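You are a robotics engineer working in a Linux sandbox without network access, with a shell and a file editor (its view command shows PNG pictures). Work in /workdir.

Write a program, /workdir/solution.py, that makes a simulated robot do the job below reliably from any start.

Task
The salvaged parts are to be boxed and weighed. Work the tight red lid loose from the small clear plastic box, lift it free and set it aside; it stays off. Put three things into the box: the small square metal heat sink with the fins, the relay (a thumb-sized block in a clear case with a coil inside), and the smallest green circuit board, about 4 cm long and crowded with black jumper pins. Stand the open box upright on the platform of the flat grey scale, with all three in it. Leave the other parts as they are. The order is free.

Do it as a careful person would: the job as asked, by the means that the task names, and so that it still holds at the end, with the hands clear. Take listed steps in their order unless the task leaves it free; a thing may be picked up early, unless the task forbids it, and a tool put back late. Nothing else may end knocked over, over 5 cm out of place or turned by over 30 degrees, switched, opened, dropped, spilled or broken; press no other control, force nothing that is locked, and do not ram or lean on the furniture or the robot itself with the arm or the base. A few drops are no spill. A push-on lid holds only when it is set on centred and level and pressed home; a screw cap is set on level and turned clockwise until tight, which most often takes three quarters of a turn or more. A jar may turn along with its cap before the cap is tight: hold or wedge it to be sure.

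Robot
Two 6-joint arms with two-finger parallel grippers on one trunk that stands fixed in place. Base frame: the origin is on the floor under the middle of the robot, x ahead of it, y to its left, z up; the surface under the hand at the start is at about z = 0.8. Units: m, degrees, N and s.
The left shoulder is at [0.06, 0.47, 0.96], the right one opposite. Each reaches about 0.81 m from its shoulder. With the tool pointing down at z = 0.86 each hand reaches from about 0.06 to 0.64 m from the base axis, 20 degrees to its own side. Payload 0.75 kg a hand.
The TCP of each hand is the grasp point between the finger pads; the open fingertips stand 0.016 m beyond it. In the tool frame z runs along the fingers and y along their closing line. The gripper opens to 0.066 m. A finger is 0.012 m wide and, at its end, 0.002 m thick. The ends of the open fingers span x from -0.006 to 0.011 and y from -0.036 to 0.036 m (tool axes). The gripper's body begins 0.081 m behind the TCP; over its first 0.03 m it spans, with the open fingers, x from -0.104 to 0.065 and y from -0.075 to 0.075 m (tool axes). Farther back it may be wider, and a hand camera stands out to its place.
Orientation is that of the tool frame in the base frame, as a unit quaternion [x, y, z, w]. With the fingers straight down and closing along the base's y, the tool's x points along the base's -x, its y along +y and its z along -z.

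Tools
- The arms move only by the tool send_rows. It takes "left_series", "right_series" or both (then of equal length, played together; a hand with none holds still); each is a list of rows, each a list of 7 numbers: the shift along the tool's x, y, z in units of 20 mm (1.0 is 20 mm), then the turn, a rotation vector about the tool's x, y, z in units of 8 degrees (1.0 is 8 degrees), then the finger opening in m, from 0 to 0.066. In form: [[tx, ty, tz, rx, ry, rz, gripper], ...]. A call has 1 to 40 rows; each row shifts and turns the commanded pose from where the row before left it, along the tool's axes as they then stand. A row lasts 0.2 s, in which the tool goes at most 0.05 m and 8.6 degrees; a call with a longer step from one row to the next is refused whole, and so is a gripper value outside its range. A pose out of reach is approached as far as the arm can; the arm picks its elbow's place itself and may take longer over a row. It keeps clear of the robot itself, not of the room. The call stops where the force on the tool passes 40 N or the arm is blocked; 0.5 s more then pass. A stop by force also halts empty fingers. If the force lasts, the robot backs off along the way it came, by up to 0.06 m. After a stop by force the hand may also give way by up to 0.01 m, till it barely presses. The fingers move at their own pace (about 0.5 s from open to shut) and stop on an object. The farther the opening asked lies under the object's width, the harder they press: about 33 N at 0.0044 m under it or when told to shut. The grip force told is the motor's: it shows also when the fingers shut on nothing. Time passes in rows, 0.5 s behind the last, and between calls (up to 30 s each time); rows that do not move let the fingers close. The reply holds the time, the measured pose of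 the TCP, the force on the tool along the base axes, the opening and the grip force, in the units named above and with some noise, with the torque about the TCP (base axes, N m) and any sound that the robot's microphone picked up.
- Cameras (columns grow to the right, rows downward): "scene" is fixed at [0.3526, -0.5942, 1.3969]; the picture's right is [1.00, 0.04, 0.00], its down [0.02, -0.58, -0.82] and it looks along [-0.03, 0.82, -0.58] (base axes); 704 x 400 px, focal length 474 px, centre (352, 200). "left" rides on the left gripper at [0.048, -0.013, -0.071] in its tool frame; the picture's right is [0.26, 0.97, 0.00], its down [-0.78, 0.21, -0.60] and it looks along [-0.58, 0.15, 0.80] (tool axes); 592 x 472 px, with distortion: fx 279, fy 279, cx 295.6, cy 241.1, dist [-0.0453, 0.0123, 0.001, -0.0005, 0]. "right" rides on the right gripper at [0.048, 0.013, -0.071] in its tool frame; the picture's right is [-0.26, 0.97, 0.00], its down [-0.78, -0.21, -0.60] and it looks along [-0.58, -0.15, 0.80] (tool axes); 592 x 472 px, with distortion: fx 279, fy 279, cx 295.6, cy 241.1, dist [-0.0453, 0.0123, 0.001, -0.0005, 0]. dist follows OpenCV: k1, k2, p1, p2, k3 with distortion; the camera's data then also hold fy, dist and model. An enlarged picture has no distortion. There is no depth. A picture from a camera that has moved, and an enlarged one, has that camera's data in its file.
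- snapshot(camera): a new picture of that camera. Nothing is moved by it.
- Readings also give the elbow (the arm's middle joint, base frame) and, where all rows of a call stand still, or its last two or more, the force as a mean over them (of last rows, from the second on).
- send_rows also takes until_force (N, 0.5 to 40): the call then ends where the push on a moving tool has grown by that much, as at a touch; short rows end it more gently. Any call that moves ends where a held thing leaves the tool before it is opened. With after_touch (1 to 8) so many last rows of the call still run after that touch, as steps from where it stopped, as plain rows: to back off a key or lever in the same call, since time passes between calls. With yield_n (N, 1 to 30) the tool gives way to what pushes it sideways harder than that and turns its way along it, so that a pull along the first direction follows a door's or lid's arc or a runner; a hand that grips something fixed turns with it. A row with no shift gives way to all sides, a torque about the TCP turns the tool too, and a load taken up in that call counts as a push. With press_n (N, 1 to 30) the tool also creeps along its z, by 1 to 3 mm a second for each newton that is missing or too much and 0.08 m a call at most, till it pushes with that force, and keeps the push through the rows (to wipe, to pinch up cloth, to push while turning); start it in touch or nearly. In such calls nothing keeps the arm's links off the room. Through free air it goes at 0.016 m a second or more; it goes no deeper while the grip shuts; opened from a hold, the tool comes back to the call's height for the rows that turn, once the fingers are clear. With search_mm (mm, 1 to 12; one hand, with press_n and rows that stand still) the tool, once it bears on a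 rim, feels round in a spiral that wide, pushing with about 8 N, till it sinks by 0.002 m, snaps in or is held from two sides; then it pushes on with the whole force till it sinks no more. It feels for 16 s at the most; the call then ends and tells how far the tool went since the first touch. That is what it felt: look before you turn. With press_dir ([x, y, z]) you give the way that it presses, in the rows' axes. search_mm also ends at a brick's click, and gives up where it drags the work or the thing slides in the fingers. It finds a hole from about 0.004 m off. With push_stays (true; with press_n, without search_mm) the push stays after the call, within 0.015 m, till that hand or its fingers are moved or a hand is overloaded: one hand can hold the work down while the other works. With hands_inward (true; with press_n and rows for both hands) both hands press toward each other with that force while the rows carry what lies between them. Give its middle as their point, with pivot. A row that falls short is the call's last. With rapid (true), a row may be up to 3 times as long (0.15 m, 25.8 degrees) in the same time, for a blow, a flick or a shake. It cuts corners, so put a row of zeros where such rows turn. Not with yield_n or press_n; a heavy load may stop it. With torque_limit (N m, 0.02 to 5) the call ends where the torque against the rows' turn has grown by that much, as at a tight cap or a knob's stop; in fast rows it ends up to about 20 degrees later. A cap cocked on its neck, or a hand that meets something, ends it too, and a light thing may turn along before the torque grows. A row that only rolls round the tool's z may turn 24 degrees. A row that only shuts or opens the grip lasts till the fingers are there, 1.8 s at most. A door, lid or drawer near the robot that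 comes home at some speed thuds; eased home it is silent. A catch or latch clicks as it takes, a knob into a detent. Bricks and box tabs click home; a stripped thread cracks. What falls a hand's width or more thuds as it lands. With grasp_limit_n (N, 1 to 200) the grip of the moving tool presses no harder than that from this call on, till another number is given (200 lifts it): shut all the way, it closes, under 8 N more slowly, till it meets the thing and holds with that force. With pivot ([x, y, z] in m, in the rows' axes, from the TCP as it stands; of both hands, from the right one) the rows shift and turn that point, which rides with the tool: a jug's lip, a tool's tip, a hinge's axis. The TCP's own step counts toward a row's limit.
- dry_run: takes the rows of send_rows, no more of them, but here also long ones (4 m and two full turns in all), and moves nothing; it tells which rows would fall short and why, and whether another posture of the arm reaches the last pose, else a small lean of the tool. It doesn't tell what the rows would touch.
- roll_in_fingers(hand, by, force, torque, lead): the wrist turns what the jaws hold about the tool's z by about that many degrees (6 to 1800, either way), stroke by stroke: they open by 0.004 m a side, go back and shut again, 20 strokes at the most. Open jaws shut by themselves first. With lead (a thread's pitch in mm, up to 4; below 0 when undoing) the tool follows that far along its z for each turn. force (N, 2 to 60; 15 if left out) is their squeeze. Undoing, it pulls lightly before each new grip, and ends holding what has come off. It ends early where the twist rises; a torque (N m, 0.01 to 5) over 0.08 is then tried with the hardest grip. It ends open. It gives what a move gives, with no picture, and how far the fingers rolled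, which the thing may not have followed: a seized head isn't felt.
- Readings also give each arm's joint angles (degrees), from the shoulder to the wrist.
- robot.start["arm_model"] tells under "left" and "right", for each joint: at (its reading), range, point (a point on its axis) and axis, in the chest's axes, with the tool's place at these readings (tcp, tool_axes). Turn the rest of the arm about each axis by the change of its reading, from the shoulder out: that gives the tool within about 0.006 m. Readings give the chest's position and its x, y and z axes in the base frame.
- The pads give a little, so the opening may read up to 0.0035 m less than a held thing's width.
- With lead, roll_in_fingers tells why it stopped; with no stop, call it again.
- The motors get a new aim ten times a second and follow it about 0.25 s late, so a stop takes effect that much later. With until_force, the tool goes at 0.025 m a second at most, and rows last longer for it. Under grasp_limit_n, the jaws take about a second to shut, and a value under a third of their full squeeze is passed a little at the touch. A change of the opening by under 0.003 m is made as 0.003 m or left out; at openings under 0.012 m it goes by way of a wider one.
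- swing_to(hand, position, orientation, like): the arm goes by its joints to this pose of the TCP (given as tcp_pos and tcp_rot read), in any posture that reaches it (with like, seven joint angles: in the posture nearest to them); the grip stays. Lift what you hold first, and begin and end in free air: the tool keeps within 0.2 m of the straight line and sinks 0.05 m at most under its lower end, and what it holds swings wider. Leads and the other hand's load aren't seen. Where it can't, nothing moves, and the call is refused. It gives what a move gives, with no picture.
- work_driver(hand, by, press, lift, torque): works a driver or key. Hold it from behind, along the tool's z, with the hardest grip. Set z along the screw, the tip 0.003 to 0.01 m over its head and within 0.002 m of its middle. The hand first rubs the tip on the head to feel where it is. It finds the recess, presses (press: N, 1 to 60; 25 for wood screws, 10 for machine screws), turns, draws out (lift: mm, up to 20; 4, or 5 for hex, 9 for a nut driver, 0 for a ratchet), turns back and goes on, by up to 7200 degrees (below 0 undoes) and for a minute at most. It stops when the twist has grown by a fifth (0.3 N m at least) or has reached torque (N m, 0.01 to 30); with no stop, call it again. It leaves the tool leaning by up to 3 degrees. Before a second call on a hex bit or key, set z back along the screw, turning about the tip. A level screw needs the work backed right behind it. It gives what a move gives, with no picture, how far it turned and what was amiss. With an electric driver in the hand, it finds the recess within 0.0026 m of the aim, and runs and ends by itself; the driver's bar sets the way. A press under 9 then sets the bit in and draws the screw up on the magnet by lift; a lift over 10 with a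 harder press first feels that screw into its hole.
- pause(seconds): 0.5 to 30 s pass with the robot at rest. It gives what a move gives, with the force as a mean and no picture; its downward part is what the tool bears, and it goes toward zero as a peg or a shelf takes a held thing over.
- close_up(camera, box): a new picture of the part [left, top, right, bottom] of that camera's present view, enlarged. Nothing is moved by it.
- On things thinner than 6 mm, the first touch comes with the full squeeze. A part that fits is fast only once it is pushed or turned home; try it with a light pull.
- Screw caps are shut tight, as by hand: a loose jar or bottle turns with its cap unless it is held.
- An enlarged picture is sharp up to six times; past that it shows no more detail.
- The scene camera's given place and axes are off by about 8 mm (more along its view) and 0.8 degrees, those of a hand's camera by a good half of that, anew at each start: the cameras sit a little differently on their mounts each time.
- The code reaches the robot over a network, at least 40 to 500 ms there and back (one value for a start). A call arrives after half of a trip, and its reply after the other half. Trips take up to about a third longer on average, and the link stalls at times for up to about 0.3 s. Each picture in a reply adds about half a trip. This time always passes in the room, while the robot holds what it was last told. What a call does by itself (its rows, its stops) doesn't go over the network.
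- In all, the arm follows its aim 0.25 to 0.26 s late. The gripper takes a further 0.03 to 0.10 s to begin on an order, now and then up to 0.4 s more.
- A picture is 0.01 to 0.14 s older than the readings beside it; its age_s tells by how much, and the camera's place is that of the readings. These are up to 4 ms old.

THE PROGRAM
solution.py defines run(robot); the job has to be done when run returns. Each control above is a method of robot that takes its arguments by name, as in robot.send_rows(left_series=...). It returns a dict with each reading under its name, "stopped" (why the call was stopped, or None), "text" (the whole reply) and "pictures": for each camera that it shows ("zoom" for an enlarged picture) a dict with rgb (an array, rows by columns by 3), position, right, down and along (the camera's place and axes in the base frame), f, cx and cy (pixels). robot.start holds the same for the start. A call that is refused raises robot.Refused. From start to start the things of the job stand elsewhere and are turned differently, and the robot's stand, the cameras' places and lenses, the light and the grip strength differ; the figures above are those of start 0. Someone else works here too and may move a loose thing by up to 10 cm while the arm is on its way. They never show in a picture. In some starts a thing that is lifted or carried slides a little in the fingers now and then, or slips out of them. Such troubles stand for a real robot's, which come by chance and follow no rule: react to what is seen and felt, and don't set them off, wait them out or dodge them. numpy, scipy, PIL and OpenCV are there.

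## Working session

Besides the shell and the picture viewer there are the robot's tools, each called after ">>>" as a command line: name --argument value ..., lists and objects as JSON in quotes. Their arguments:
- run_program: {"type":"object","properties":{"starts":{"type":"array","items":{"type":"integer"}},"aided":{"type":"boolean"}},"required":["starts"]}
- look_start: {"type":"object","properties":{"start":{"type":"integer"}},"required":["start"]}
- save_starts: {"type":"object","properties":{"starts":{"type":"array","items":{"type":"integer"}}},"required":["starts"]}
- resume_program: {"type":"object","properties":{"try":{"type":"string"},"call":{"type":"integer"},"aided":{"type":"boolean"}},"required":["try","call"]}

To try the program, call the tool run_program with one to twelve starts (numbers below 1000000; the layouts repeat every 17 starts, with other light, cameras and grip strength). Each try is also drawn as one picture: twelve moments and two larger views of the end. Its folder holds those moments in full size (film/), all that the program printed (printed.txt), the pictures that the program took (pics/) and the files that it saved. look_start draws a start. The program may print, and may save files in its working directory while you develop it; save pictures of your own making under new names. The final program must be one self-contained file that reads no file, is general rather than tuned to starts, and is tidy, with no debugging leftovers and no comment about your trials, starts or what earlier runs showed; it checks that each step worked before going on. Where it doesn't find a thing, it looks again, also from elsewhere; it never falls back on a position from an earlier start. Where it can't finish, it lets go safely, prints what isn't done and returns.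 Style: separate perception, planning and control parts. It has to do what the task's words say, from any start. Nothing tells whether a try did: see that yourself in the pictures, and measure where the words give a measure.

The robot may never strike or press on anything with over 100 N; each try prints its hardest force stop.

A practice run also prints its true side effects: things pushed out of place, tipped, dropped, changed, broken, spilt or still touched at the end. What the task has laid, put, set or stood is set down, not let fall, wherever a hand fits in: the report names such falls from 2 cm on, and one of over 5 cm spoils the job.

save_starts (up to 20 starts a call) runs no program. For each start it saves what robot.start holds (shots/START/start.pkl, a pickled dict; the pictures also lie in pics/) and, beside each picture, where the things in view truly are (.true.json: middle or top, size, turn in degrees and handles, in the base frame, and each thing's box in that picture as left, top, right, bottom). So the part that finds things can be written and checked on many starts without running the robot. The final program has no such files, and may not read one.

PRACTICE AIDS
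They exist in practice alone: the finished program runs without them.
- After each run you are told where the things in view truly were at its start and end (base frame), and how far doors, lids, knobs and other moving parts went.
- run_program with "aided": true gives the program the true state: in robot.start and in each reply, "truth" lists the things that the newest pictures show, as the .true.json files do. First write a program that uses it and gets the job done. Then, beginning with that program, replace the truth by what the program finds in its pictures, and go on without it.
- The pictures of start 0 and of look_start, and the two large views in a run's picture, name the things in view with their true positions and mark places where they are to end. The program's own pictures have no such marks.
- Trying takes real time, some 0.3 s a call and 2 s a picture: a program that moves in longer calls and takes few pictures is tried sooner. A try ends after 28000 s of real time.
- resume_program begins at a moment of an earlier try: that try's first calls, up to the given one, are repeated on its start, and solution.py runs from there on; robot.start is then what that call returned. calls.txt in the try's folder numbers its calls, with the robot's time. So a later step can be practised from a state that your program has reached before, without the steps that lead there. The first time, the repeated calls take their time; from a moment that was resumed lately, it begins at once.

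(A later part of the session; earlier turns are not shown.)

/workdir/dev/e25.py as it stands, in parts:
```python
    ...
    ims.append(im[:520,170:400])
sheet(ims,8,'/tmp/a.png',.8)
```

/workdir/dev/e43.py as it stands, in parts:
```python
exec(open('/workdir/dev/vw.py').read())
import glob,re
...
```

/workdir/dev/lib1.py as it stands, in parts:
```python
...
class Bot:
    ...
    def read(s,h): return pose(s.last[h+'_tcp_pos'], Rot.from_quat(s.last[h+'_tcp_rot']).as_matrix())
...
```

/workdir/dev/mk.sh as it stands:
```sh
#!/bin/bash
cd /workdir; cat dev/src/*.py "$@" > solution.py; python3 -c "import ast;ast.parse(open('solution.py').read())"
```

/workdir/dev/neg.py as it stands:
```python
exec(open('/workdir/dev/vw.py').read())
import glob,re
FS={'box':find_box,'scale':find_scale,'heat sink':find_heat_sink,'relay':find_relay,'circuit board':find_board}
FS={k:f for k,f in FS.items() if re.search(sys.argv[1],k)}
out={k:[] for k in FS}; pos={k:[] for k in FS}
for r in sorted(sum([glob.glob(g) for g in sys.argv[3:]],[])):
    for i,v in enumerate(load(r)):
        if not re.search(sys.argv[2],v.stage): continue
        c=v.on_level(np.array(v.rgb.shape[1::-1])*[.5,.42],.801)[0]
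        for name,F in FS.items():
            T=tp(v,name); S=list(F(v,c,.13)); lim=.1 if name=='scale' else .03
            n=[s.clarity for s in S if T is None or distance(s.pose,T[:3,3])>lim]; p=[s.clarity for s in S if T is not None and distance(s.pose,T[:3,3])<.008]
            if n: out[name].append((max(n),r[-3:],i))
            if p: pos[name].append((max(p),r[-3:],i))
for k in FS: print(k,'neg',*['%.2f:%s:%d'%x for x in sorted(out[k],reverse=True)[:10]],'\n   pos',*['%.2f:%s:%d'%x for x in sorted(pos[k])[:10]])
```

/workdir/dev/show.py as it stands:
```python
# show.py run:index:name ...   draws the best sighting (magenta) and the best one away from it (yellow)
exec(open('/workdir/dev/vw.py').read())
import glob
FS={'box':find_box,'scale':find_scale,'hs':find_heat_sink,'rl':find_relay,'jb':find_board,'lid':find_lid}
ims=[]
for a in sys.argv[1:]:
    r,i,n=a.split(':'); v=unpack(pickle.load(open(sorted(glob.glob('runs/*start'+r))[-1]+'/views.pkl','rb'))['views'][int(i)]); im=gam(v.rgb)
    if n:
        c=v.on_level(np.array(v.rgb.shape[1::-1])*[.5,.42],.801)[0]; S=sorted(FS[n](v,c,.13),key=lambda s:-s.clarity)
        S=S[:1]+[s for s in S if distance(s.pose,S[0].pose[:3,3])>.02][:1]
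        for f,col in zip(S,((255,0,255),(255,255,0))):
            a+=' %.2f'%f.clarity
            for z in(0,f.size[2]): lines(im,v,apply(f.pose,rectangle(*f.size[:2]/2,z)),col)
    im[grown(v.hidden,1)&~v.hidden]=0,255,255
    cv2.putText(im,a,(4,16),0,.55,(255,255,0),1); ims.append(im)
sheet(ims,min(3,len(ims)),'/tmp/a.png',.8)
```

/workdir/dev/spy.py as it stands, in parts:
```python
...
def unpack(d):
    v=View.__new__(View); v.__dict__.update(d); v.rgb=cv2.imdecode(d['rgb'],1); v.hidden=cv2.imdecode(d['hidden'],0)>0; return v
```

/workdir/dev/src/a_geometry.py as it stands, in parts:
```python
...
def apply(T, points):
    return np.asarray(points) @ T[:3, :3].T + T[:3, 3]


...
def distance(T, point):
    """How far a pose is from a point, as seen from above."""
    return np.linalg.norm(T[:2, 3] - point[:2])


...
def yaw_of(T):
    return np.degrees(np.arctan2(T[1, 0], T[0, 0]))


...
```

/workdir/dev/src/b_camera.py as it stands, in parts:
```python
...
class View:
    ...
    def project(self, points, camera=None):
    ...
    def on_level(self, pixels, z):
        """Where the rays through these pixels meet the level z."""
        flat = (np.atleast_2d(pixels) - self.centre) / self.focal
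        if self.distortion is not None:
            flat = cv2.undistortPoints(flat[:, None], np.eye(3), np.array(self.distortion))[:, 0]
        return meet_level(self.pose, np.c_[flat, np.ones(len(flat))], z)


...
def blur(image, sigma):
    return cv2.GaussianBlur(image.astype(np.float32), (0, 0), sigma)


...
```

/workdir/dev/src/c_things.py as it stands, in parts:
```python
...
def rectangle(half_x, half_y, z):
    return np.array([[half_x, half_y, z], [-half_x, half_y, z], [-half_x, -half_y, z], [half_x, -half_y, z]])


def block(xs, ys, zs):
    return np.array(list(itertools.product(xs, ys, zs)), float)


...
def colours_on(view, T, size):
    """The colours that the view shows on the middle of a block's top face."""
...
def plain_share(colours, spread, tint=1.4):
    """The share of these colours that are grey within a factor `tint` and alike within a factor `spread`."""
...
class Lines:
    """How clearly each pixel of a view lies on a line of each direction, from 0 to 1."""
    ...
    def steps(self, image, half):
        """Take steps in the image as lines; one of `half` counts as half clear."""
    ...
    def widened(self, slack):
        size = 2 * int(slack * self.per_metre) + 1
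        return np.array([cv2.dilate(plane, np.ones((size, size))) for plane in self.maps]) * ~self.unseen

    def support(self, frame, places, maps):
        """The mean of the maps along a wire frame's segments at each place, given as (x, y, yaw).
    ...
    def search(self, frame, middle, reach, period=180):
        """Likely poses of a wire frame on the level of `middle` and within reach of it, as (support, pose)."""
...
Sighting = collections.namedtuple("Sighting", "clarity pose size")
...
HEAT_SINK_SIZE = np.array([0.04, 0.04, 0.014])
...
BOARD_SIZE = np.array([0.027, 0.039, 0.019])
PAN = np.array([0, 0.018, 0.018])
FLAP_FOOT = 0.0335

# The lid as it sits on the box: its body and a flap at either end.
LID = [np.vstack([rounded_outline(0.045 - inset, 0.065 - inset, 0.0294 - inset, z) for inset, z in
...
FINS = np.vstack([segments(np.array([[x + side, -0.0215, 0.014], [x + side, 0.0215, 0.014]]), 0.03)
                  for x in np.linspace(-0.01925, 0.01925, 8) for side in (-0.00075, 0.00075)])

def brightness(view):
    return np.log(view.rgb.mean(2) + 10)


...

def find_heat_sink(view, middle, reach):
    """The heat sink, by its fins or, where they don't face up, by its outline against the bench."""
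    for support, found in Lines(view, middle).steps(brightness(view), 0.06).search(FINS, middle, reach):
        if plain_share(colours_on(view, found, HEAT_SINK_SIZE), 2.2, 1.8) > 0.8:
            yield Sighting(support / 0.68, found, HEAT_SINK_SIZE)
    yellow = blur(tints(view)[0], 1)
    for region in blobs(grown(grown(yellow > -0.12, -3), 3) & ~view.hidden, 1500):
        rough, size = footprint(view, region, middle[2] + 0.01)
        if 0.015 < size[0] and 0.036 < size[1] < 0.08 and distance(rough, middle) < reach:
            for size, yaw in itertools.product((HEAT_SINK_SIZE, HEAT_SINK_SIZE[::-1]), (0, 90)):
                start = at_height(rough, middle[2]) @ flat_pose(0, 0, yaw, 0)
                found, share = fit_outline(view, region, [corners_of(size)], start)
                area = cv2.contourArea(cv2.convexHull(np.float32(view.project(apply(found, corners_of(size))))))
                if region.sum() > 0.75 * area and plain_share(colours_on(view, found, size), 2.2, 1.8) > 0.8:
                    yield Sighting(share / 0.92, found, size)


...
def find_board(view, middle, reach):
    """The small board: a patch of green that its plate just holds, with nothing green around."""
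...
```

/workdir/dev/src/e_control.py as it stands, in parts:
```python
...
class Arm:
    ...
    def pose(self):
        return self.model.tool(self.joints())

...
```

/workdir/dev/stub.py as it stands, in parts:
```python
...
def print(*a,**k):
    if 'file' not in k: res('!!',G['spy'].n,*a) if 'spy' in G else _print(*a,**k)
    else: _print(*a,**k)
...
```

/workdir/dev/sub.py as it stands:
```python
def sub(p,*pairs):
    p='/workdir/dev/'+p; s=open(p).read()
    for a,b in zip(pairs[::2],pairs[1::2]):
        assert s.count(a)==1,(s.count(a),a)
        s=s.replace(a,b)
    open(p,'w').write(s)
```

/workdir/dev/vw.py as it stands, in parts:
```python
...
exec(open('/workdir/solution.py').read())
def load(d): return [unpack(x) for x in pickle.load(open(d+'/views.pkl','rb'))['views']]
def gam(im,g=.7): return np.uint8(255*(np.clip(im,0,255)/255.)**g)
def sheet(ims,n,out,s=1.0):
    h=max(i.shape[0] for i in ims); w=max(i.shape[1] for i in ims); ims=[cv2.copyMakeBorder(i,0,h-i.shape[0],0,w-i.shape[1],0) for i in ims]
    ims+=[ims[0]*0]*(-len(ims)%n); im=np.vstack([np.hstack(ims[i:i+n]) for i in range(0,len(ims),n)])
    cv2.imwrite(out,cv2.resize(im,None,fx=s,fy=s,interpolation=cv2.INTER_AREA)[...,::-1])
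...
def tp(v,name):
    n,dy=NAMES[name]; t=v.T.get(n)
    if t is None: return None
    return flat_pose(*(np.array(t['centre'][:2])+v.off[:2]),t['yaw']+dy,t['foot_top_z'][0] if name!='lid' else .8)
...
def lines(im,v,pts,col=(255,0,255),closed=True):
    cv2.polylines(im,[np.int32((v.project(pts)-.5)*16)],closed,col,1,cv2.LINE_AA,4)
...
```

```bash
cd /workdir && cat > dev/show2.py <<'EOF'
exec(open('/workdir/dev/vw.py').read())
import glob
ims=[]
for a in sys.argv[1:]:
    r,i=a.split(':'); v=unpack(pickle.load(open(sorted(glob.glob('runs/*'+r))[-1]+'/views.pkl','rb'))['views'][int(i)]); im=gam(v.rgb)
    c=v.on_level(np.array(v.rgb.shape[1::-1])*[.5,.42],.801)[0]; S=sorted(find_heat_sink(v,c,.2),key=lambda s:-s.clarity)
    S=S[:1]+[s for s in S if distance(s.pose,S[0].pose[:3,3])>.02][:1]
    for f,col in zip(S,((255,0,255),(255,255,0))):
        a+=' %.2f'%f.clarity
        for z in(0,f.size[2]): lines(im,v,apply(f.pose,rectangle(*f.size[:2]/2,z)),col)
    cv2.putText(im,a,(4,16),0,.55,(255,255,0),1); ims.append(im)
sheet(ims,min(3,len(ims)),'/tmp/a.png',.8)
EOF
python3 dev/show2.py 238:24 042_start233:24 042_start230:29 042_start237:40 042_start235:27 042_start239:53
```

```text
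(no output)
```

View /tmp/a.png

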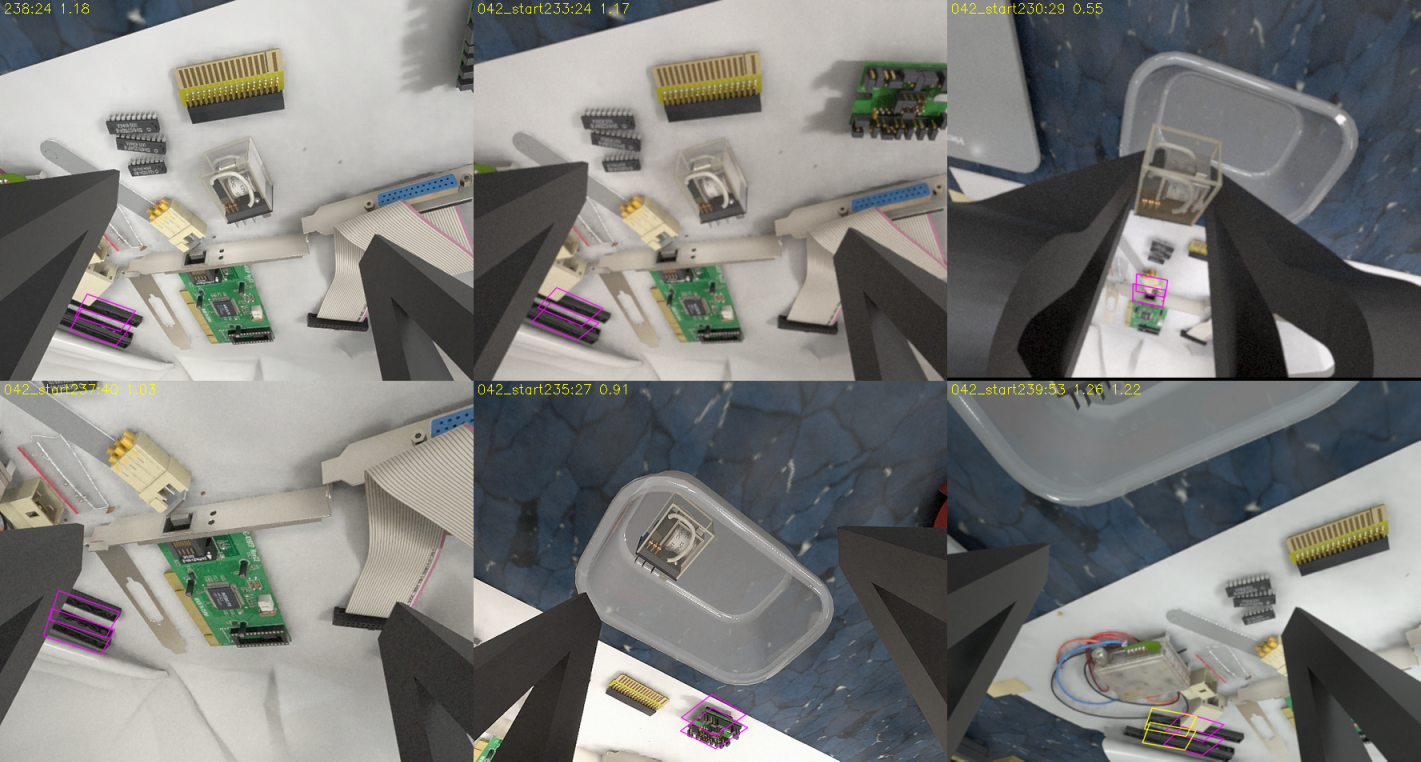

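```bash
cd /workdir && cat > dev/e43.py <<'EOF'
exec(open('/workdir/dev/vw.py').read())
import glob,re
rows=[]
def face(v,T,img):
    g=np.stack(np.meshgrid(np.arange(-21,22)*.0055/7,np.linspace(-.015,.015,12),[.014],indexing='ij'),-1).reshape(-1,3)[12:]
    g=np.stack(np.meshgrid((np.arange(42)-20.5)*.0055/7,np.linspace(-.015,.015,12),[.014],indexing='ij'),-1).reshape(-1,3)
    uv=np.float32(v.project(apply(T,g))-.5).reshape(42,12,2)
    return cv2.remap(np.float32(img),uv[...,0],uv[...,1],cv2.INTER_LINEAR,borderMode=cv2.BORDER_REPLICATE), cv2.remap(np.uint8(v.hidden),uv[...,0],uv[...,1],cv2.INTER_NEAREST,borderValue=1).mean()
for r in sorted(sum([glob.glob(g) for g in sys.argv[2:]],[])):
    try: V=load(r)
    except Exception as e: continue
    for i,v in enumerate(V):
        if 'calibrate' in v.stage and i%8: continue
        if not re.search(sys.argv[1],v.stage): continue
        c=v.on_level(np.array(v.rgb.shape[1::-1])*[.5,.42],.801)[0]
        T=tp(v,'heat sink')
        mids=[c]
        if T is not None and T[2,3]>.805 and distance(T,c)<.15: mids=[np.r_[c[:2],T[2,3]]]
        for c in mids:
            B=brightness(v)
            L=Lines(v,c).steps(B,0.06); maps=(L.maps+L.widened(0.0006))/2
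            for s,f in L.search(FINS,c,.2):
                if s<.4: continue
                col=colours_on(v,f,HEAT_SINK_SIZE)
                pl=np.array([[f[0,3],f[1,3],np.radians(yaw_of(f))]])
                ext=[L.support(FINS*[1,.3,1]+[0,e*.033,c[2]],pl,maps)[0] for e in(-1,1)]
                d=9 if T is None else distance(f,T[:3,3])
                if .006<d<.05: continue
                F,h=face(v,f,blur(B,.7))
                rows.append(dict(r=r[5:],i=i,kind=v.kind,stage=v.stage,pos=d<.006,s=s,plain=plain_share(col,2.2,1.8),ext=max(ext),F=np.float16(F),h=h,z=f[2,3],x=f[0,3],pm=L.per_metre))
pickle.dump(rows,open('/tmp/rows.pkl','wb'))
print(len(rows))
EOF
timeout 575 python3 dev/e43.py '.' 'runs/042*' 'runs/040*' 'runs/039*'
```

```text
(no output)
```

```bash
cd /workdir && (python3 dev/e43.py '.' 'runs/042*' 'runs/040*' > /tmp/o1.txt 2>&1 &) ; sed 's#/tmp/rows.pkl#/tmp/rows2.pkl#' dev/e43.py > dev/e43b.py; (python3 dev/e43b.py 'open_box|^$|heat' 'runs/039*' 'runs/038*' 'runs/037*' 'runs/036*' 'runs/035*' > /tmp/o2.txt 2>&1 &) ; sleep 560; cat /tmp/o1.txt /tmp/o2.txt
```

```text
(no output)
```

```bash
cd /workdir && cat > dev/e44.py <<'EOF'
import pickle,numpy as np,collections,os
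R=sum([pickle.load(open(f,'rb')) for f in('/tmp/rows.pkl','/tmp/rows2.pkl') if os.path.exists(f)],[])
for r in R:
    F=np.float32(r['F']); m=F.reshape(6,7,12).mean((0,2)); r['per']=m.var()/(F.var()+1e-4); r['coarse']=F.reshape(6,7,3,4).mean((1,3)).std(); r['amp']=m.std()
def rep(name,score):
    pos=collections.defaultdict(lambda:-9); neg=collections.defaultdict(lambda:-9)
    for r in R:
        if r['plain']<=.8: continue
        k=(r['r'],r['i'],r['kind'],r['z']>.805); s=score(r)
        D=pos if r['pos'] else neg; D[k]=max(D[k],s)
    print(name)
    for kind in('full','zoom'):
      for inb in (False,True):
        P=sorted((v,k) for k,v in pos.items() if k[2]==kind and k[3]==inb); N=sorted(((v,k) for k,v in neg.items() if k[2]==kind and k[3]==inb),reverse=True)
        if P: print('  ',kind,inb,'pos n%d'%len(P),np.percentile([p[0] for p in P],[0,5,25,50,100]).round(2),*['%.2f:%s:%d'%(v,k[0][1:3]+'_'+k[0][-3:],k[1]) for v,k in P[:5]])
        if N: print('  ',kind,inb,'neg n%d'%len(N),*['%.2f:%s:%d'%(v,k[0][1:3]+'_'+k[0][-3:],k[1]) for v,k in N[:7]])
if __name__=='__main__':
    for kind in('full','zoom'):
      for pos in(True,False):
        P=np.array([[r[k] for k in('s','ext','per','coarse','amp','h')] for r in R if r['kind']==kind and r['pos']==pos and r['s']>.55 and r['plain']>.8]); print(kind,pos,len(P)); print(np.percentile(P,[0,2,10,50,90,98,100],axis=0).round(2).T)
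EOF
sleep 100; cat /tmp/o1.txt /tmp/o2.txt; pgrep -fa e43
```

```text
(no output)
```

```bash
cd /workdir && while pgrep -f "e43.py" >/dev/null; do sleep 5; done; cat /tmp/o1.txt /tmp/o2.txt; python3 dev/e44.py
```

```text
6801
4834
full True 315
[[0.55 0.56 0.6  0.71 0.82 0.88 0.9 ]
 [0.01 0.02 0.04 0.1  0.19 0.25 0.37]
 [0.   0.   0.02 0.52 0.82 0.88 0.89]
 [0.06 0.07 0.08 0.11 0.15 0.21 0.23]
 [0.01 0.01 0.04 0.18 0.38 0.44 0.45]
 [0.   0.   0.   0.   0.   0.06 0.11]]
full False 518
[[0.55 0.55 0.56 0.6  0.66 0.68 0.7 ]
 [0.04 0.12 0.22 0.4  0.53 0.62 0.7 ]
 [0.   0.   0.   0.   0.01 0.02 0.02]
 [0.11 0.14 0.18 0.38 0.51 0.54 0.56]
 [0.   0.   0.01 0.03 0.05 0.07 0.07]
 [0.   0.   0.   0.   0.   0.   0.23]]
zoom True 1873
[[0.55 0.64 0.69 0.79 0.86 0.89 0.9 ]
 [0.04 0.05 0.09 0.19 0.27 0.4  0.46]
 [0.   0.03 0.25 0.51 0.74 0.8  0.87]
 [0.05 0.06 0.07 0.1  0.15 0.19 0.24]
 [0.01 0.04 0.11 0.17 0.24 0.27 0.34]
 [0.   0.   0.   0.   0.   0.   0.13]]
zoom False 2038
[[0.55 0.56 0.57 0.61 0.71 0.83 0.86]
 [0.01 0.19 0.28 0.41 0.63 0.81 0.85]
 [0.   0.   0.   0.   0.01 0.02 0.05]
 [0.13 0.15 0.17 0.21 0.38 0.45 0.54]
 [0.   0.   0.01 0.02 0.04 0.06 0.1 ]
 [0.   0.   0.   0.   0.   0.02 0.17]]
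```

```bash
cd /workdir && cat > dev/e45.py <<'EOF'
exec(open('dev/e44.py').read().split("if __name__")[0])
rep('plain',lambda r:r['s']/.68)
rep('per',lambda r:r['per'])
rep('s+per',lambda r:(r['s']+min(.4,r['per']*1.5))/.9)
rep('s+per-coarse',lambda r:(r['s']+min(.3,r['per']*1.5)-r['coarse'])/.72)
EOF
python3 dev/e45.py
```

```text
plain
   full False pos n41 [0.66 0.77 0.87 0.94 1.26] 0.66:42_237:58 0.75:40_237:43 0.77:38_220:16 0.79:40_225:21 0.81:39_232:16
   full False neg n140 1.04:42_233:21 1.02:40_215:19 1.01:40_225:17 1.00:40_225:19 0.99:42_234:17 0.99:42_235:19 0.99:42_234:19
   full True pos n18 [0.9  0.92 1.02 1.13 1.32] 0.90:42_230:46 0.93:40_238:44 0.98:42_237:62 1.01:42_237:60 1.02:40_215:45
   full True neg n49 0.89:42_235:48 0.87:42_239:64 0.84:42_234:53 0.83:42_237:62 0.76:35_201:67 0.75:42_230:46 0.69:37_213:42
   zoom False pos n134 [0.9  1.06 1.16 1.24 1.33] 0.90:35_202:54 1.03:40_225:35 1.04:42_234:45 1.05:38_225:35 1.05:39_234:36
   zoom False neg n286 1.26:36_207:36 1.26:42_239:53 1.25:35_200:39 1.25:37_214:36 1.25:42_234:41 1.24:36_208:36 1.24:36_206:36
   zoom True pos n125 [0.97 1.03 1.1  1.16 1.31] 0.97:42_237:59 0.98:42_237:56 0.99:42_237:61 0.99:42_236:47 1.00:42_237:55
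   zoom True neg n103 0.94:38_215:40 0.94:42_234:48 0.94:39_215:37 0.94:37_213:44 0.94:36_207:44 0.93:40_215:41 0.93:38_220:44
per
   full False pos n41 [0.   0.24 0.36 0.52 0.86] 0.00:42_237:58 0.01:40_237:43 0.24:39_215:16 0.24:39_232:16 0.25:40_225:21
   full False neg n140 0.04:39_215:16 0.03:37_209:16 0.03:38_215:16 0.03:39_232:16 0.03:37_213:16 0.03:38_209:16 0.02:42_234:17
   full True pos n18 [0.05 0.26 0.42 0.59 0.89] 0.05:42_237:60 0.30:40_238:44 0.35:40_215:45 0.38:42_237:62 0.41:42_230:46
   full True neg n49 0.03:42_230:46 0.03:36_202:42 0.02:38_224:39 0.02:42_239:64 0.02:42_237:62 0.01:40_237:39 0.01:42_234:46
   zoom False pos n134 [0.01 0.25 0.42 0.57 0.87] 0.01:35_202:54 0.18:38_220:40 0.21:37_213:39 0.22:38_225:35 0.23:39_225:35
   zoom False neg n286 0.09:37_216:56 0.09:37_212:38 0.06:40_215:36 0.05:37_216:59 0.04:37_216:49 0.04:35_201:59 0.04:35_114:42
   zoom True pos n125 [0.14 0.34 0.5  0.6  0.81] 0.14:42_237:59 0.17:42_237:56 0.17:42_237:55 0.30:37_211:48 0.32:38_229:37
   zoom True neg n103 0.05:42_234:47 0.04:35_200:46 0.04:40_215:46 0.04:42_230:45 0.04:42_237:56 0.04:40_237:41 0.03:40_230:42
s+per
   full False pos n41 [0.51 1.01 1.1  1.16 1.4 ] 0.51:42_237:58 0.58:40_237:43 1.01:40_225:21 1.02:39_232:16 1.02:38_220:16
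   full False neg n140 0.80:42_233:21 0.80:40_215:19 0.78:40_225:17 0.77:42_234:19 0.76:42_234:17 0.76:40_238:17 0.76:40_225:19
   full True pos n18 [0.85 1.08 1.22 1.3  1.44] 0.85:42_237:60 1.13:42_230:46 1.14:40_238:44 1.19:42_237:62 1.22:40_215:45
   full True neg n49 0.68:42_239:64 0.68:42_235:48 0.65:42_234:53 0.64:42_237:62 0.59:42_230:46 0.58:35_201:67 0.53:37_213:42
   zoom False pos n134 [0.69 1.19 1.32 1.38 1.45] 0.69:35_202:54 1.10:38_220:40 1.12:38_225:35 1.12:40_225:35 1.15:39_225:35
   zoom False neg n286 0.98:36_207:36 0.97:36_208:36 0.97:40_215:24 0.96:42_237:26 0.96:42_239:53 0.96:35_200:39 0.96:40_234:24
   zoom True pos n125 [0.97 1.22 1.27 1.32 1.43] 0.97:42_237:59 1.03:42_237:56 1.05:42_237:55 1.19:42_237:61 1.20:42_236:47
   zoom True neg n103 0.72:38_215:40 0.72:40_215:46 0.72:42_234:48 0.72:36_207:44 0.71:39_234:39 0.71:40_215:42 0.71:39_215:37
s+per-coarse
   full False pos n41 [0.12 1.01 1.11 1.18 1.46] 0.12:42_237:58 0.25:40_237:43 1.01:38_220:16 1.02:39_232:16 1.04:39_234:16
   full False neg n140 0.69:42_233:21 0.67:42_230:0 0.67:40_230:0 0.64:42_233:0 0.60:42_239:0 0.60:40_239:0 0.60:37_211:16
   full True pos n18 [0.75 1.07 1.19 1.31 1.52] 0.75:42_237:60 1.12:42_230:46 1.15:42_237:62 1.17:40_238:44 1.19:42_234:53
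   full True neg n49 0.48:36_202:42 0.46:38_229:36 0.40:37_213:42 0.39:36_205:44 0.37:37_214:41 0.35:36_208:41 0.33:40_238:39
   zoom False pos n134 [0.69 1.2  1.35 1.43 1.57] 0.69:35_202:54 1.11:40_225:35 1.12:38_225:35 1.17:38_220:40 1.18:38_229:35
   zoom False neg n286 0.82:36_208:36 0.79:42_237:26 0.76:42_237:24 0.76:40_215:24 0.74:36_207:36 0.73:37_216:55 0.70:40_234:24
   zoom True pos n125 [1.08 1.24 1.32 1.38 1.52] 1.08:42_237:59 1.15:42_237:56 1.17:42_237:61 1.18:42_237:55 1.22:38_229:37
   zoom True neg n103 0.63:36_207:44 0.62:37_216:71 0.62:42_237:56 0.62:42_234:48 0.62:35_200:47 0.62:39_234:39 0.61:35_200:46
```

```bash
cd /workdir && python3 - <<'EOF'
import os; os.chdir('dev'); exec(open('sub.py').read())
sub('src/c_things.py','''def find_heat_sink(view, middle, reach):
    """The heat sink, by its fins or, where they don't face up, by its outline against the bench."""
    for support, found in Lines(view, middle).steps(brightness(view), 0.06).search(FINS, middle, reach):
        if plain_share(colours_on(view, found, HEAT_SINK_SIZE), 2.2, 1.8) > 0.8:
            yield Sighting(support / 0.68, found, HEAT_SINK_SIZE)
''','''def ribbing(view, light, T):
    """A bonus where a heat sink's top in this pose repeats from fin to fin, less one for patchiness."""
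    spots = block((np.arange(42) - 20.5) * FIN_PITCH / 7, np.linspace(-0.015, 0.015, 12), HEAT_SINK_SIZE[2:])
    pixels = np.float32(view.project(apply(T, spots)) - 0.5)[None]
    top = cv2.remap(light, pixels, None, cv2.INTER_LINEAR, borderMode=cv2.BORDER_REPLICATE).reshape(6, 7, 3, 4)
    repeating = top.mean((0, 2, 3)).var() / (top.var() + 1e-4)
    return min(0.3, 1.5 * repeating) - top.mean((1, 3)).std()


def find_heat_sink(view, middle, reach):
    """The heat sink, by its fins or, where they don't face up, by its outline against the bench."""
    light = blur(brightness(view), 0.7)
    for support, found in Lines(view, middle).steps(brightness(view), 0.06).search(FINS, middle, reach):
        if plain_share(colours_on(view, found, HEAT_SINK_SIZE), 2.2, 1.8) > 0.8:
            yield Sighting((support + ribbing(view, light, found)) / 0.72, found, HEAT_SINK_SIZE)
''',
'FLAP_FOOT = 0.0335\n','FLAP_FOOT = 0.0335\nFIN_PITCH = 0.0055\n',
'for x in np.linspace(-0.01925, 0.01925, 8) for side','for x in (np.arange(8) - 3.5) * FIN_PITCH for side')
EOF
grep -n "def blur" -A4 dev/src/*.py; dev/mk.sh dev/spy.py dev/stub.py; (timeout 560 python3 dev/neg.py 'heat' 'box_part' 'runs/042*' > /tmp/o1.txt 2>&1 &); timeout 560 python3 dev/neg.py 'relay|board' 'box_part' 'runs/042_start23[3479]' ; cat /tmp/o1.txt
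```

```text
dev/src/b_camera.py:81:def blur(image, sigma):
dev/src/b_camera.py-82-    return cv2.GaussianBlur(image.astype(np.float32), (0, 0), sigma)
dev/src/b_camera.py-83-
dev/src/b_camera.py-84-
dev/src/b_camera.py-85-def grown(mask, cells):
relay neg 0.88:239:44 0.87:234:45 0.86:239:47 0.85:239:39 0.84:237:52 0.84:237:36 0.82:237:33 0.80:234:26 0.80:234:44 0.78:234:32 
   pos 0.46:239:38 0.56:234:35 0.63:237:28 0.64:239:57 0.66:237:31 0.73:234:48 0.75:237:54 0.76:237:49 0.79:233:31 0.81:239:35
circuit board neg 1.35:237:27 1.23:237:42 1.21:239:43 1.04:237:28 0.71:234:27 0.70:237:44 0.53:237:35 0.51:237:45 0.48:239:40 0.40:234:26 
   pos 0.05:239:31 0.19:239:23 0.36:234:42 0.40:239:38 0.52:234:23 0.53:234:48 0.54:234:47 0.58:237:56 0.61:237:55 0.81:234:31
heat sink neg 0.93:236:40 0.76:236:41 0.75:236:42 0.65:235:27 0.64:237:35 0.63:235:28 0.62:235:37 0.61:234:33 0.61:234:30 0.61:237:38 
   pos 0.58:234:48 0.62:237:55 0.69:237:56 0.73:234:47 0.82:230:40 0.84:230:41 1.00:235:42 1.01:239:58 1.23:234:45 1.29:236:39
```

```bash
cd /workdir && dev/lg.sh runs/042_start237 "relay is not to be seen" 1 >/dev/null 2>&1; cat dev/lg.sh; grep -n "relay\|!!" runs/042_start237/log.txt | head -50; echo; grep -n "heat sink\|!!" runs/042_start239/log.txt | head -60
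```

```text
#!/bin/bash
# lg.sh dir from-pattern [count]
grep -v '      err' /workdir/runs/$1/log.txt | sed -E 's/ q\[[^]]*\]//; s/ +/ /g; s/pitch/pt/; s/\[ /[/g' | grep -A${3:-40} -m1 -- "$2" | cut -c1-190
2:INJ ('relay', 'lift', 0.7)
138:## /box_part:relay
143:   v23 relay SEEN 1.32/1.00 [597.8  85.4 802. ] y-84 t0 h21 d[-4.1 -0.7]
147:   v24 relay SEEN 1.38/0.85 [598.9  86.1 802. ] y-83 t0 h21 d[-3. -0.]
148:## /box_part:relay/pick:relay
154:   v25 relay STAYS 1.43 best 1.43 d[-3. -0.]
161:INJECT 87 ('relay', 'lift', 0.7)
164:!! 89 Setback: the relay slipped out of the fingers.
170:## /box_part:relay
175:   v26 relay not 0.90/1.00 [579.5  63.1 802. ] y-27 t0 h26 d[-18.4   6.1]
180:   v27 relay not 0.95/1.00 [596.7  53.6 802. ] y-26 t0 h26 d[-1.3 -3.5]
184:   v28 relay not 0.66/1.00 [678.1 -91.3 802. ] y151 t0 h26 d[  80.2 -148.3]
188:   v29 relay not 0.59/1.00 [636.6 179.4 802. ] y-176 t0 h21 d[ 38.7 122.3]
192:   v30 relay not 0.68/1.00 [586.3 -65.3 802. ] y149 t0 h21 d[ -11.6 -122.4]
196:   v31 relay not 0.82/1.00 [572.5  64.2 802. ] y58 t0 h26 d[-25.4   7.1]
200:   v32 relay not 0.64/1.00 [ 539.2 -190.4  802. ] y45 t0 h21 d[ -58.8 -247.5]
204:   v33 relay not 0.87/1.00 [390.5 285.  802. ] y80 t0 h26 d[-207.4  227.9]
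205:!! 108 Setback: the relay is not to be seen.
209:## /box_part:relay
213:   v34 relay SEEN 1.04/1.00 [596.1  53.8 802. ] y-28 t0 h26 d[-1.9 -3.2]
217:   v35 relay SEEN 0.95/0.85 [596.5  54.5 802. ] y-26 t0 h26 d[-1.5 -2.6]
218:## /box_part:relay/pick:relay
224:   v36 relay STAYS 0.97 best 0.97 d[-1.5 -2.6]
231:## /box_part:relay/lower_into_box:relay
241:## /box_part:relay/shows_in_box:relay
247:   v39 relay SEEN 1.08/0.80 [418.4  46.8 803. ] y-3 t0 h26 d[ 0.5 -2.3]
393:!! 201 Done.

71:   v16 heat sink SEEN 0.89/0.80 [518.5  67.4 800. ] y-2 t0 h14 d[  31.9 -154.9]
172:!! 93 Setback: the relay slipped out of the fingers.
255:## /box_part:heat sink
259:   v38 heat sink not 0.72/1.00 [641.7  16.4 800. ] y155 t0 h14 d[ 155.1 -205.9]
263:   v39 heat sink not 0.78/1.00 [576.5 -55.7 800. ] y91 t0 h14 d[  89.9 -278. ]
267:   v40 heat sink SEEN 1.03/1.00 [ 639.9 -124.6  800. ] y142 t0 h14 d[ 153.3 -346.9]
271:   v41 heat sink SEEN 1.12/0.85 [ 674.4 -134.1  800. ] y124 t0 h14 d[ 187.8 -356.4]
272:## /box_part:heat sink/pick:heat sink
280:   v42 heat sink DOUBT 0.00 best 0.00 d[ 187.8 -356.4]
281:!! 145 Setback: the heat sink seems to have been moved.
287:## /box_part:heat sink
293:   v43 heat sink not  
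297:   v44 heat sink not  
301:   v45 heat sink not 0.52/1.00 [ 736.7 -289.3  800. ] y8 t0 h14 d[ 250.1 -511.6]
305:   v46 heat sink not  
309:   v47 heat sink not 0.83/1.00 [ 578.4 -130.9  800. ] y69 t0 h14 d[  91.8 -353.2]
313:   v48 heat sink not 0.75/1.00 [652.   -1.6 800. ] y29 t0 h14 d[ 165.5 -224. ]
319:   v49 heat sink not 0.65/1.00 [650.2  11.8 800. ] y152 t0 h14 d[ 163.7 -210.5]
325:   v50 heat sink not 0.58/1.00 [ 477.4 -256.1  800. ] y-3 t0 h40 d[  -9.2 -478.4]
326:!! 167 Setback: the heat sink is not to be seen.
330:## /box_part:heat sink
336:   v51 heat sink not 0.69/1.00 [643.4  11.6 800. ] y155 t0 h14 d[ 156.8 -210.7]
340:   v52 heat sink not 0.60/1.00 [644.2   0.7 800. ] y167 t0 h14 d[ 157.7 -221.6]
344:   v53 heat sink SEEN 1.00/1.00 [ 644. -137.  800.] y158 t0 h14 d[ 157.4 -359.3]
350:   v54 heat sink not  
356:   v55 heat sink SEEN 1.27/1.00 [486.1 223.1 800. ] y37 t0 h14 d[-0.5  0.8]
357:## /box_part:heat sink/pick:heat sink
363:   v56 heat sink STAYS 1.25 best 1.25 d[-0.5  0.8]
370:## /box_part:heat sink/lower_into_box:heat sink
380:## /box_part:heat sink/shows_in_box:heat sink
386:   v59 heat sink SEEN 1.20/0.80 [417.5  35.  823. ] y82 t0 h14 d[ 0.9 -0.3]
432:!! 220 Done.
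```

```bash
cd /workdir && python3 dev/show.py 237:27:jb 237:42:jb 239:43:jb 237:28:jb 237:26:rl 237:33:rl 239:44:rl 234:45:rl 239:39:rl
```

```text
(no output)
```

View /tmp/a.png

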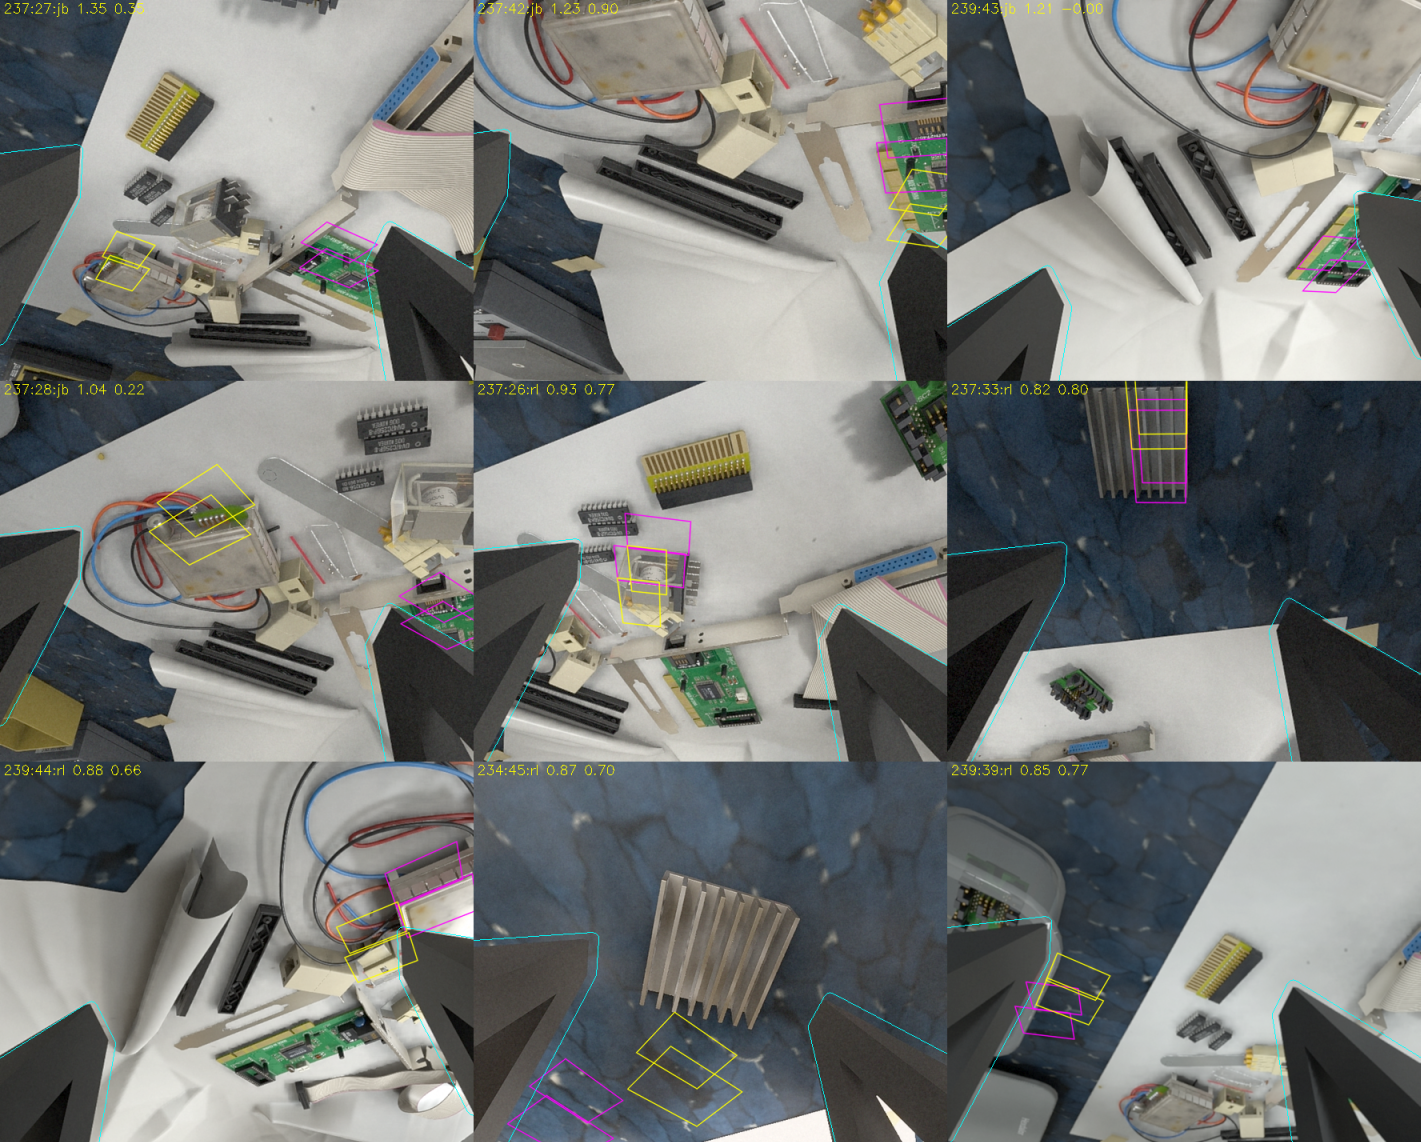

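```bash
cd /workdir && cat > dev/e46.py <<'EOF'
exec(open('/workdir/dev/vw.py').read())
import glob,re
P=[];N=[]
for r in sorted(sum([glob.glob(g) for g in sys.argv[1:]],[])):
    D=pickle.load(open(r+'/views.pkl','rb'))['views']
    for i,d in enumerate(D):
        if 'box_part' not in d['stage']: continue
        v=unpack(d); c=v.on_level(np.array(v.rgb.shape[1::-1])*[.5,.42],.801)[0]; T=tp(v,'circuit board')
        s=max(find_board(v,c,.13),key=lambda s:s.clarity,default=None)
        if s is None or s.clarity<.75: continue
        col=colours_on(v,s.pose,BOARD_SIZE*[1,1,.5])
        if not len(col): continue
        g=col[:,1]>1.3*col[:,[0,2]].max(1); G=np.median(col[g,1]) if g.any() else 0
        row=(round(np.mean(~g&(col.max(1)<G)),2),round(g.mean(),2),round(s.clarity,2),r[6:8]+r[-3:],i,v.stage.split('/')[-1][:12])
        (P if T is not None and distance(s.pose,T[:3,3])<.012 else N).append(row)
print(len(P),np.percentile([p[:2] for p in P],[0,2,10,50,90,100],axis=0).T); print(*sorted(P)[:10],sep='\n'); print('NEG',len(N)); print(*sorted(N)[::-1][:16],sep='\n')
EOF
timeout 570 python3 dev/e46.py 'runs/042*' 'runs/040*' 'runs/039*' 'runs/037*' 2>&1 | sed 's/np.float..//g'
```

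```text
Traceback (most recent call last):
  File "/workdir/dev/e46.py", line 16, in <module>
    print(len(P),np.percentile([p[:2] for p in P],[0,2,10,50,90,100],axis=0).T); print(*sorted(P)[:10],sep='\n'); print('NEG',len(N)); print(*sorted(N)[::-1][:16],sep='\n')
    ~~~~~^^^^^^^^^^^^^^^^^^^^^^^^^^^^^^^^^^^^^^^^^^^^^^^^^^^^^^^^^^^^^^^^^^^^^^
  File "<string>", line 1632, in print
TypeError: argument of type 'numpy.float32' is not iterable
```

```bash
cd /workdir && sed -i 's/G=np.median/GG=np.median/; s/col.max(1)<G)/col.max(1)<GG)/' dev/e46.py && timeout 570 python3 dev/e46.py 'runs/042*' 'runs/040*' 'runs/039*' 'runs/037*' 2>&1 | sed 's/np.float..//g'
```

```text
209 [[0.18   0.2732 0.46   0.6    0.662  0.7   ]
 [0.12   0.1516 0.21   0.29   0.35   0.45  ]]
((0.18), (0.16), 0.86, '40230', 38, 'shows_in_box')
((0.24), (0.23), 1.52, '37212', 43, 'find:box')
((0.25), (0.17), 0.92, '40230', 37, 'find:box')
((0.25), (0.2), 1.4, '37212', 44, 'shows_in_box')
((0.27), (0.2), 0.91, '40215', 41, 'find:box')
((0.29), (0.21), 0.94, '40215', 42, 'shows_in_box')
((0.3), (0.17), 1.4, '40238', 40, 'find:box')
((0.3), (0.21), 1.53, '39232', 37, 'find:box')
((0.32), (0.2), 1.48, '39232', 38, 'shows_in_box')
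((0.33), (0.16), 1.43, '40238', 41, 'shows_in_box')
NEG 13
((0.36), (0.23), 0.76, '42239', 26, 'find:relay')
((0.3), (0.53), 1.04, '42237', 28, 'find:relay')
((0.26), (0.6), 1.23, '42237', 42, 'find:circuit')
((0.23), (0.73), 1.67, '39235', 28, 'find:relay')
((0.22), (0.59), 2.02, '42230', 28, 'confirm:rela')
((0.21), (0.61), 1.97, '39230', 25, 'confirm:rela')
((0.2), (0.61), 2.05, '40230', 25, 'confirm:rela')
((0.18), (0.81), 1.21, '42239', 43, 'find:heat si')
((0.18), (0.79), 1.35, '42237', 27, 'find:relay')
((0.15), (0.71), 2.32, '37210', 25, 'confirm:rela')
((0.14), (0.69), 2.09, '37213', 25, 'confirm:rela')
((0.11), (0.65), 1.7, '40234', 25, 'confirm:rela')
((0.1), (0.66), 1.32, '40238', 25, 'confirm:rela')
```

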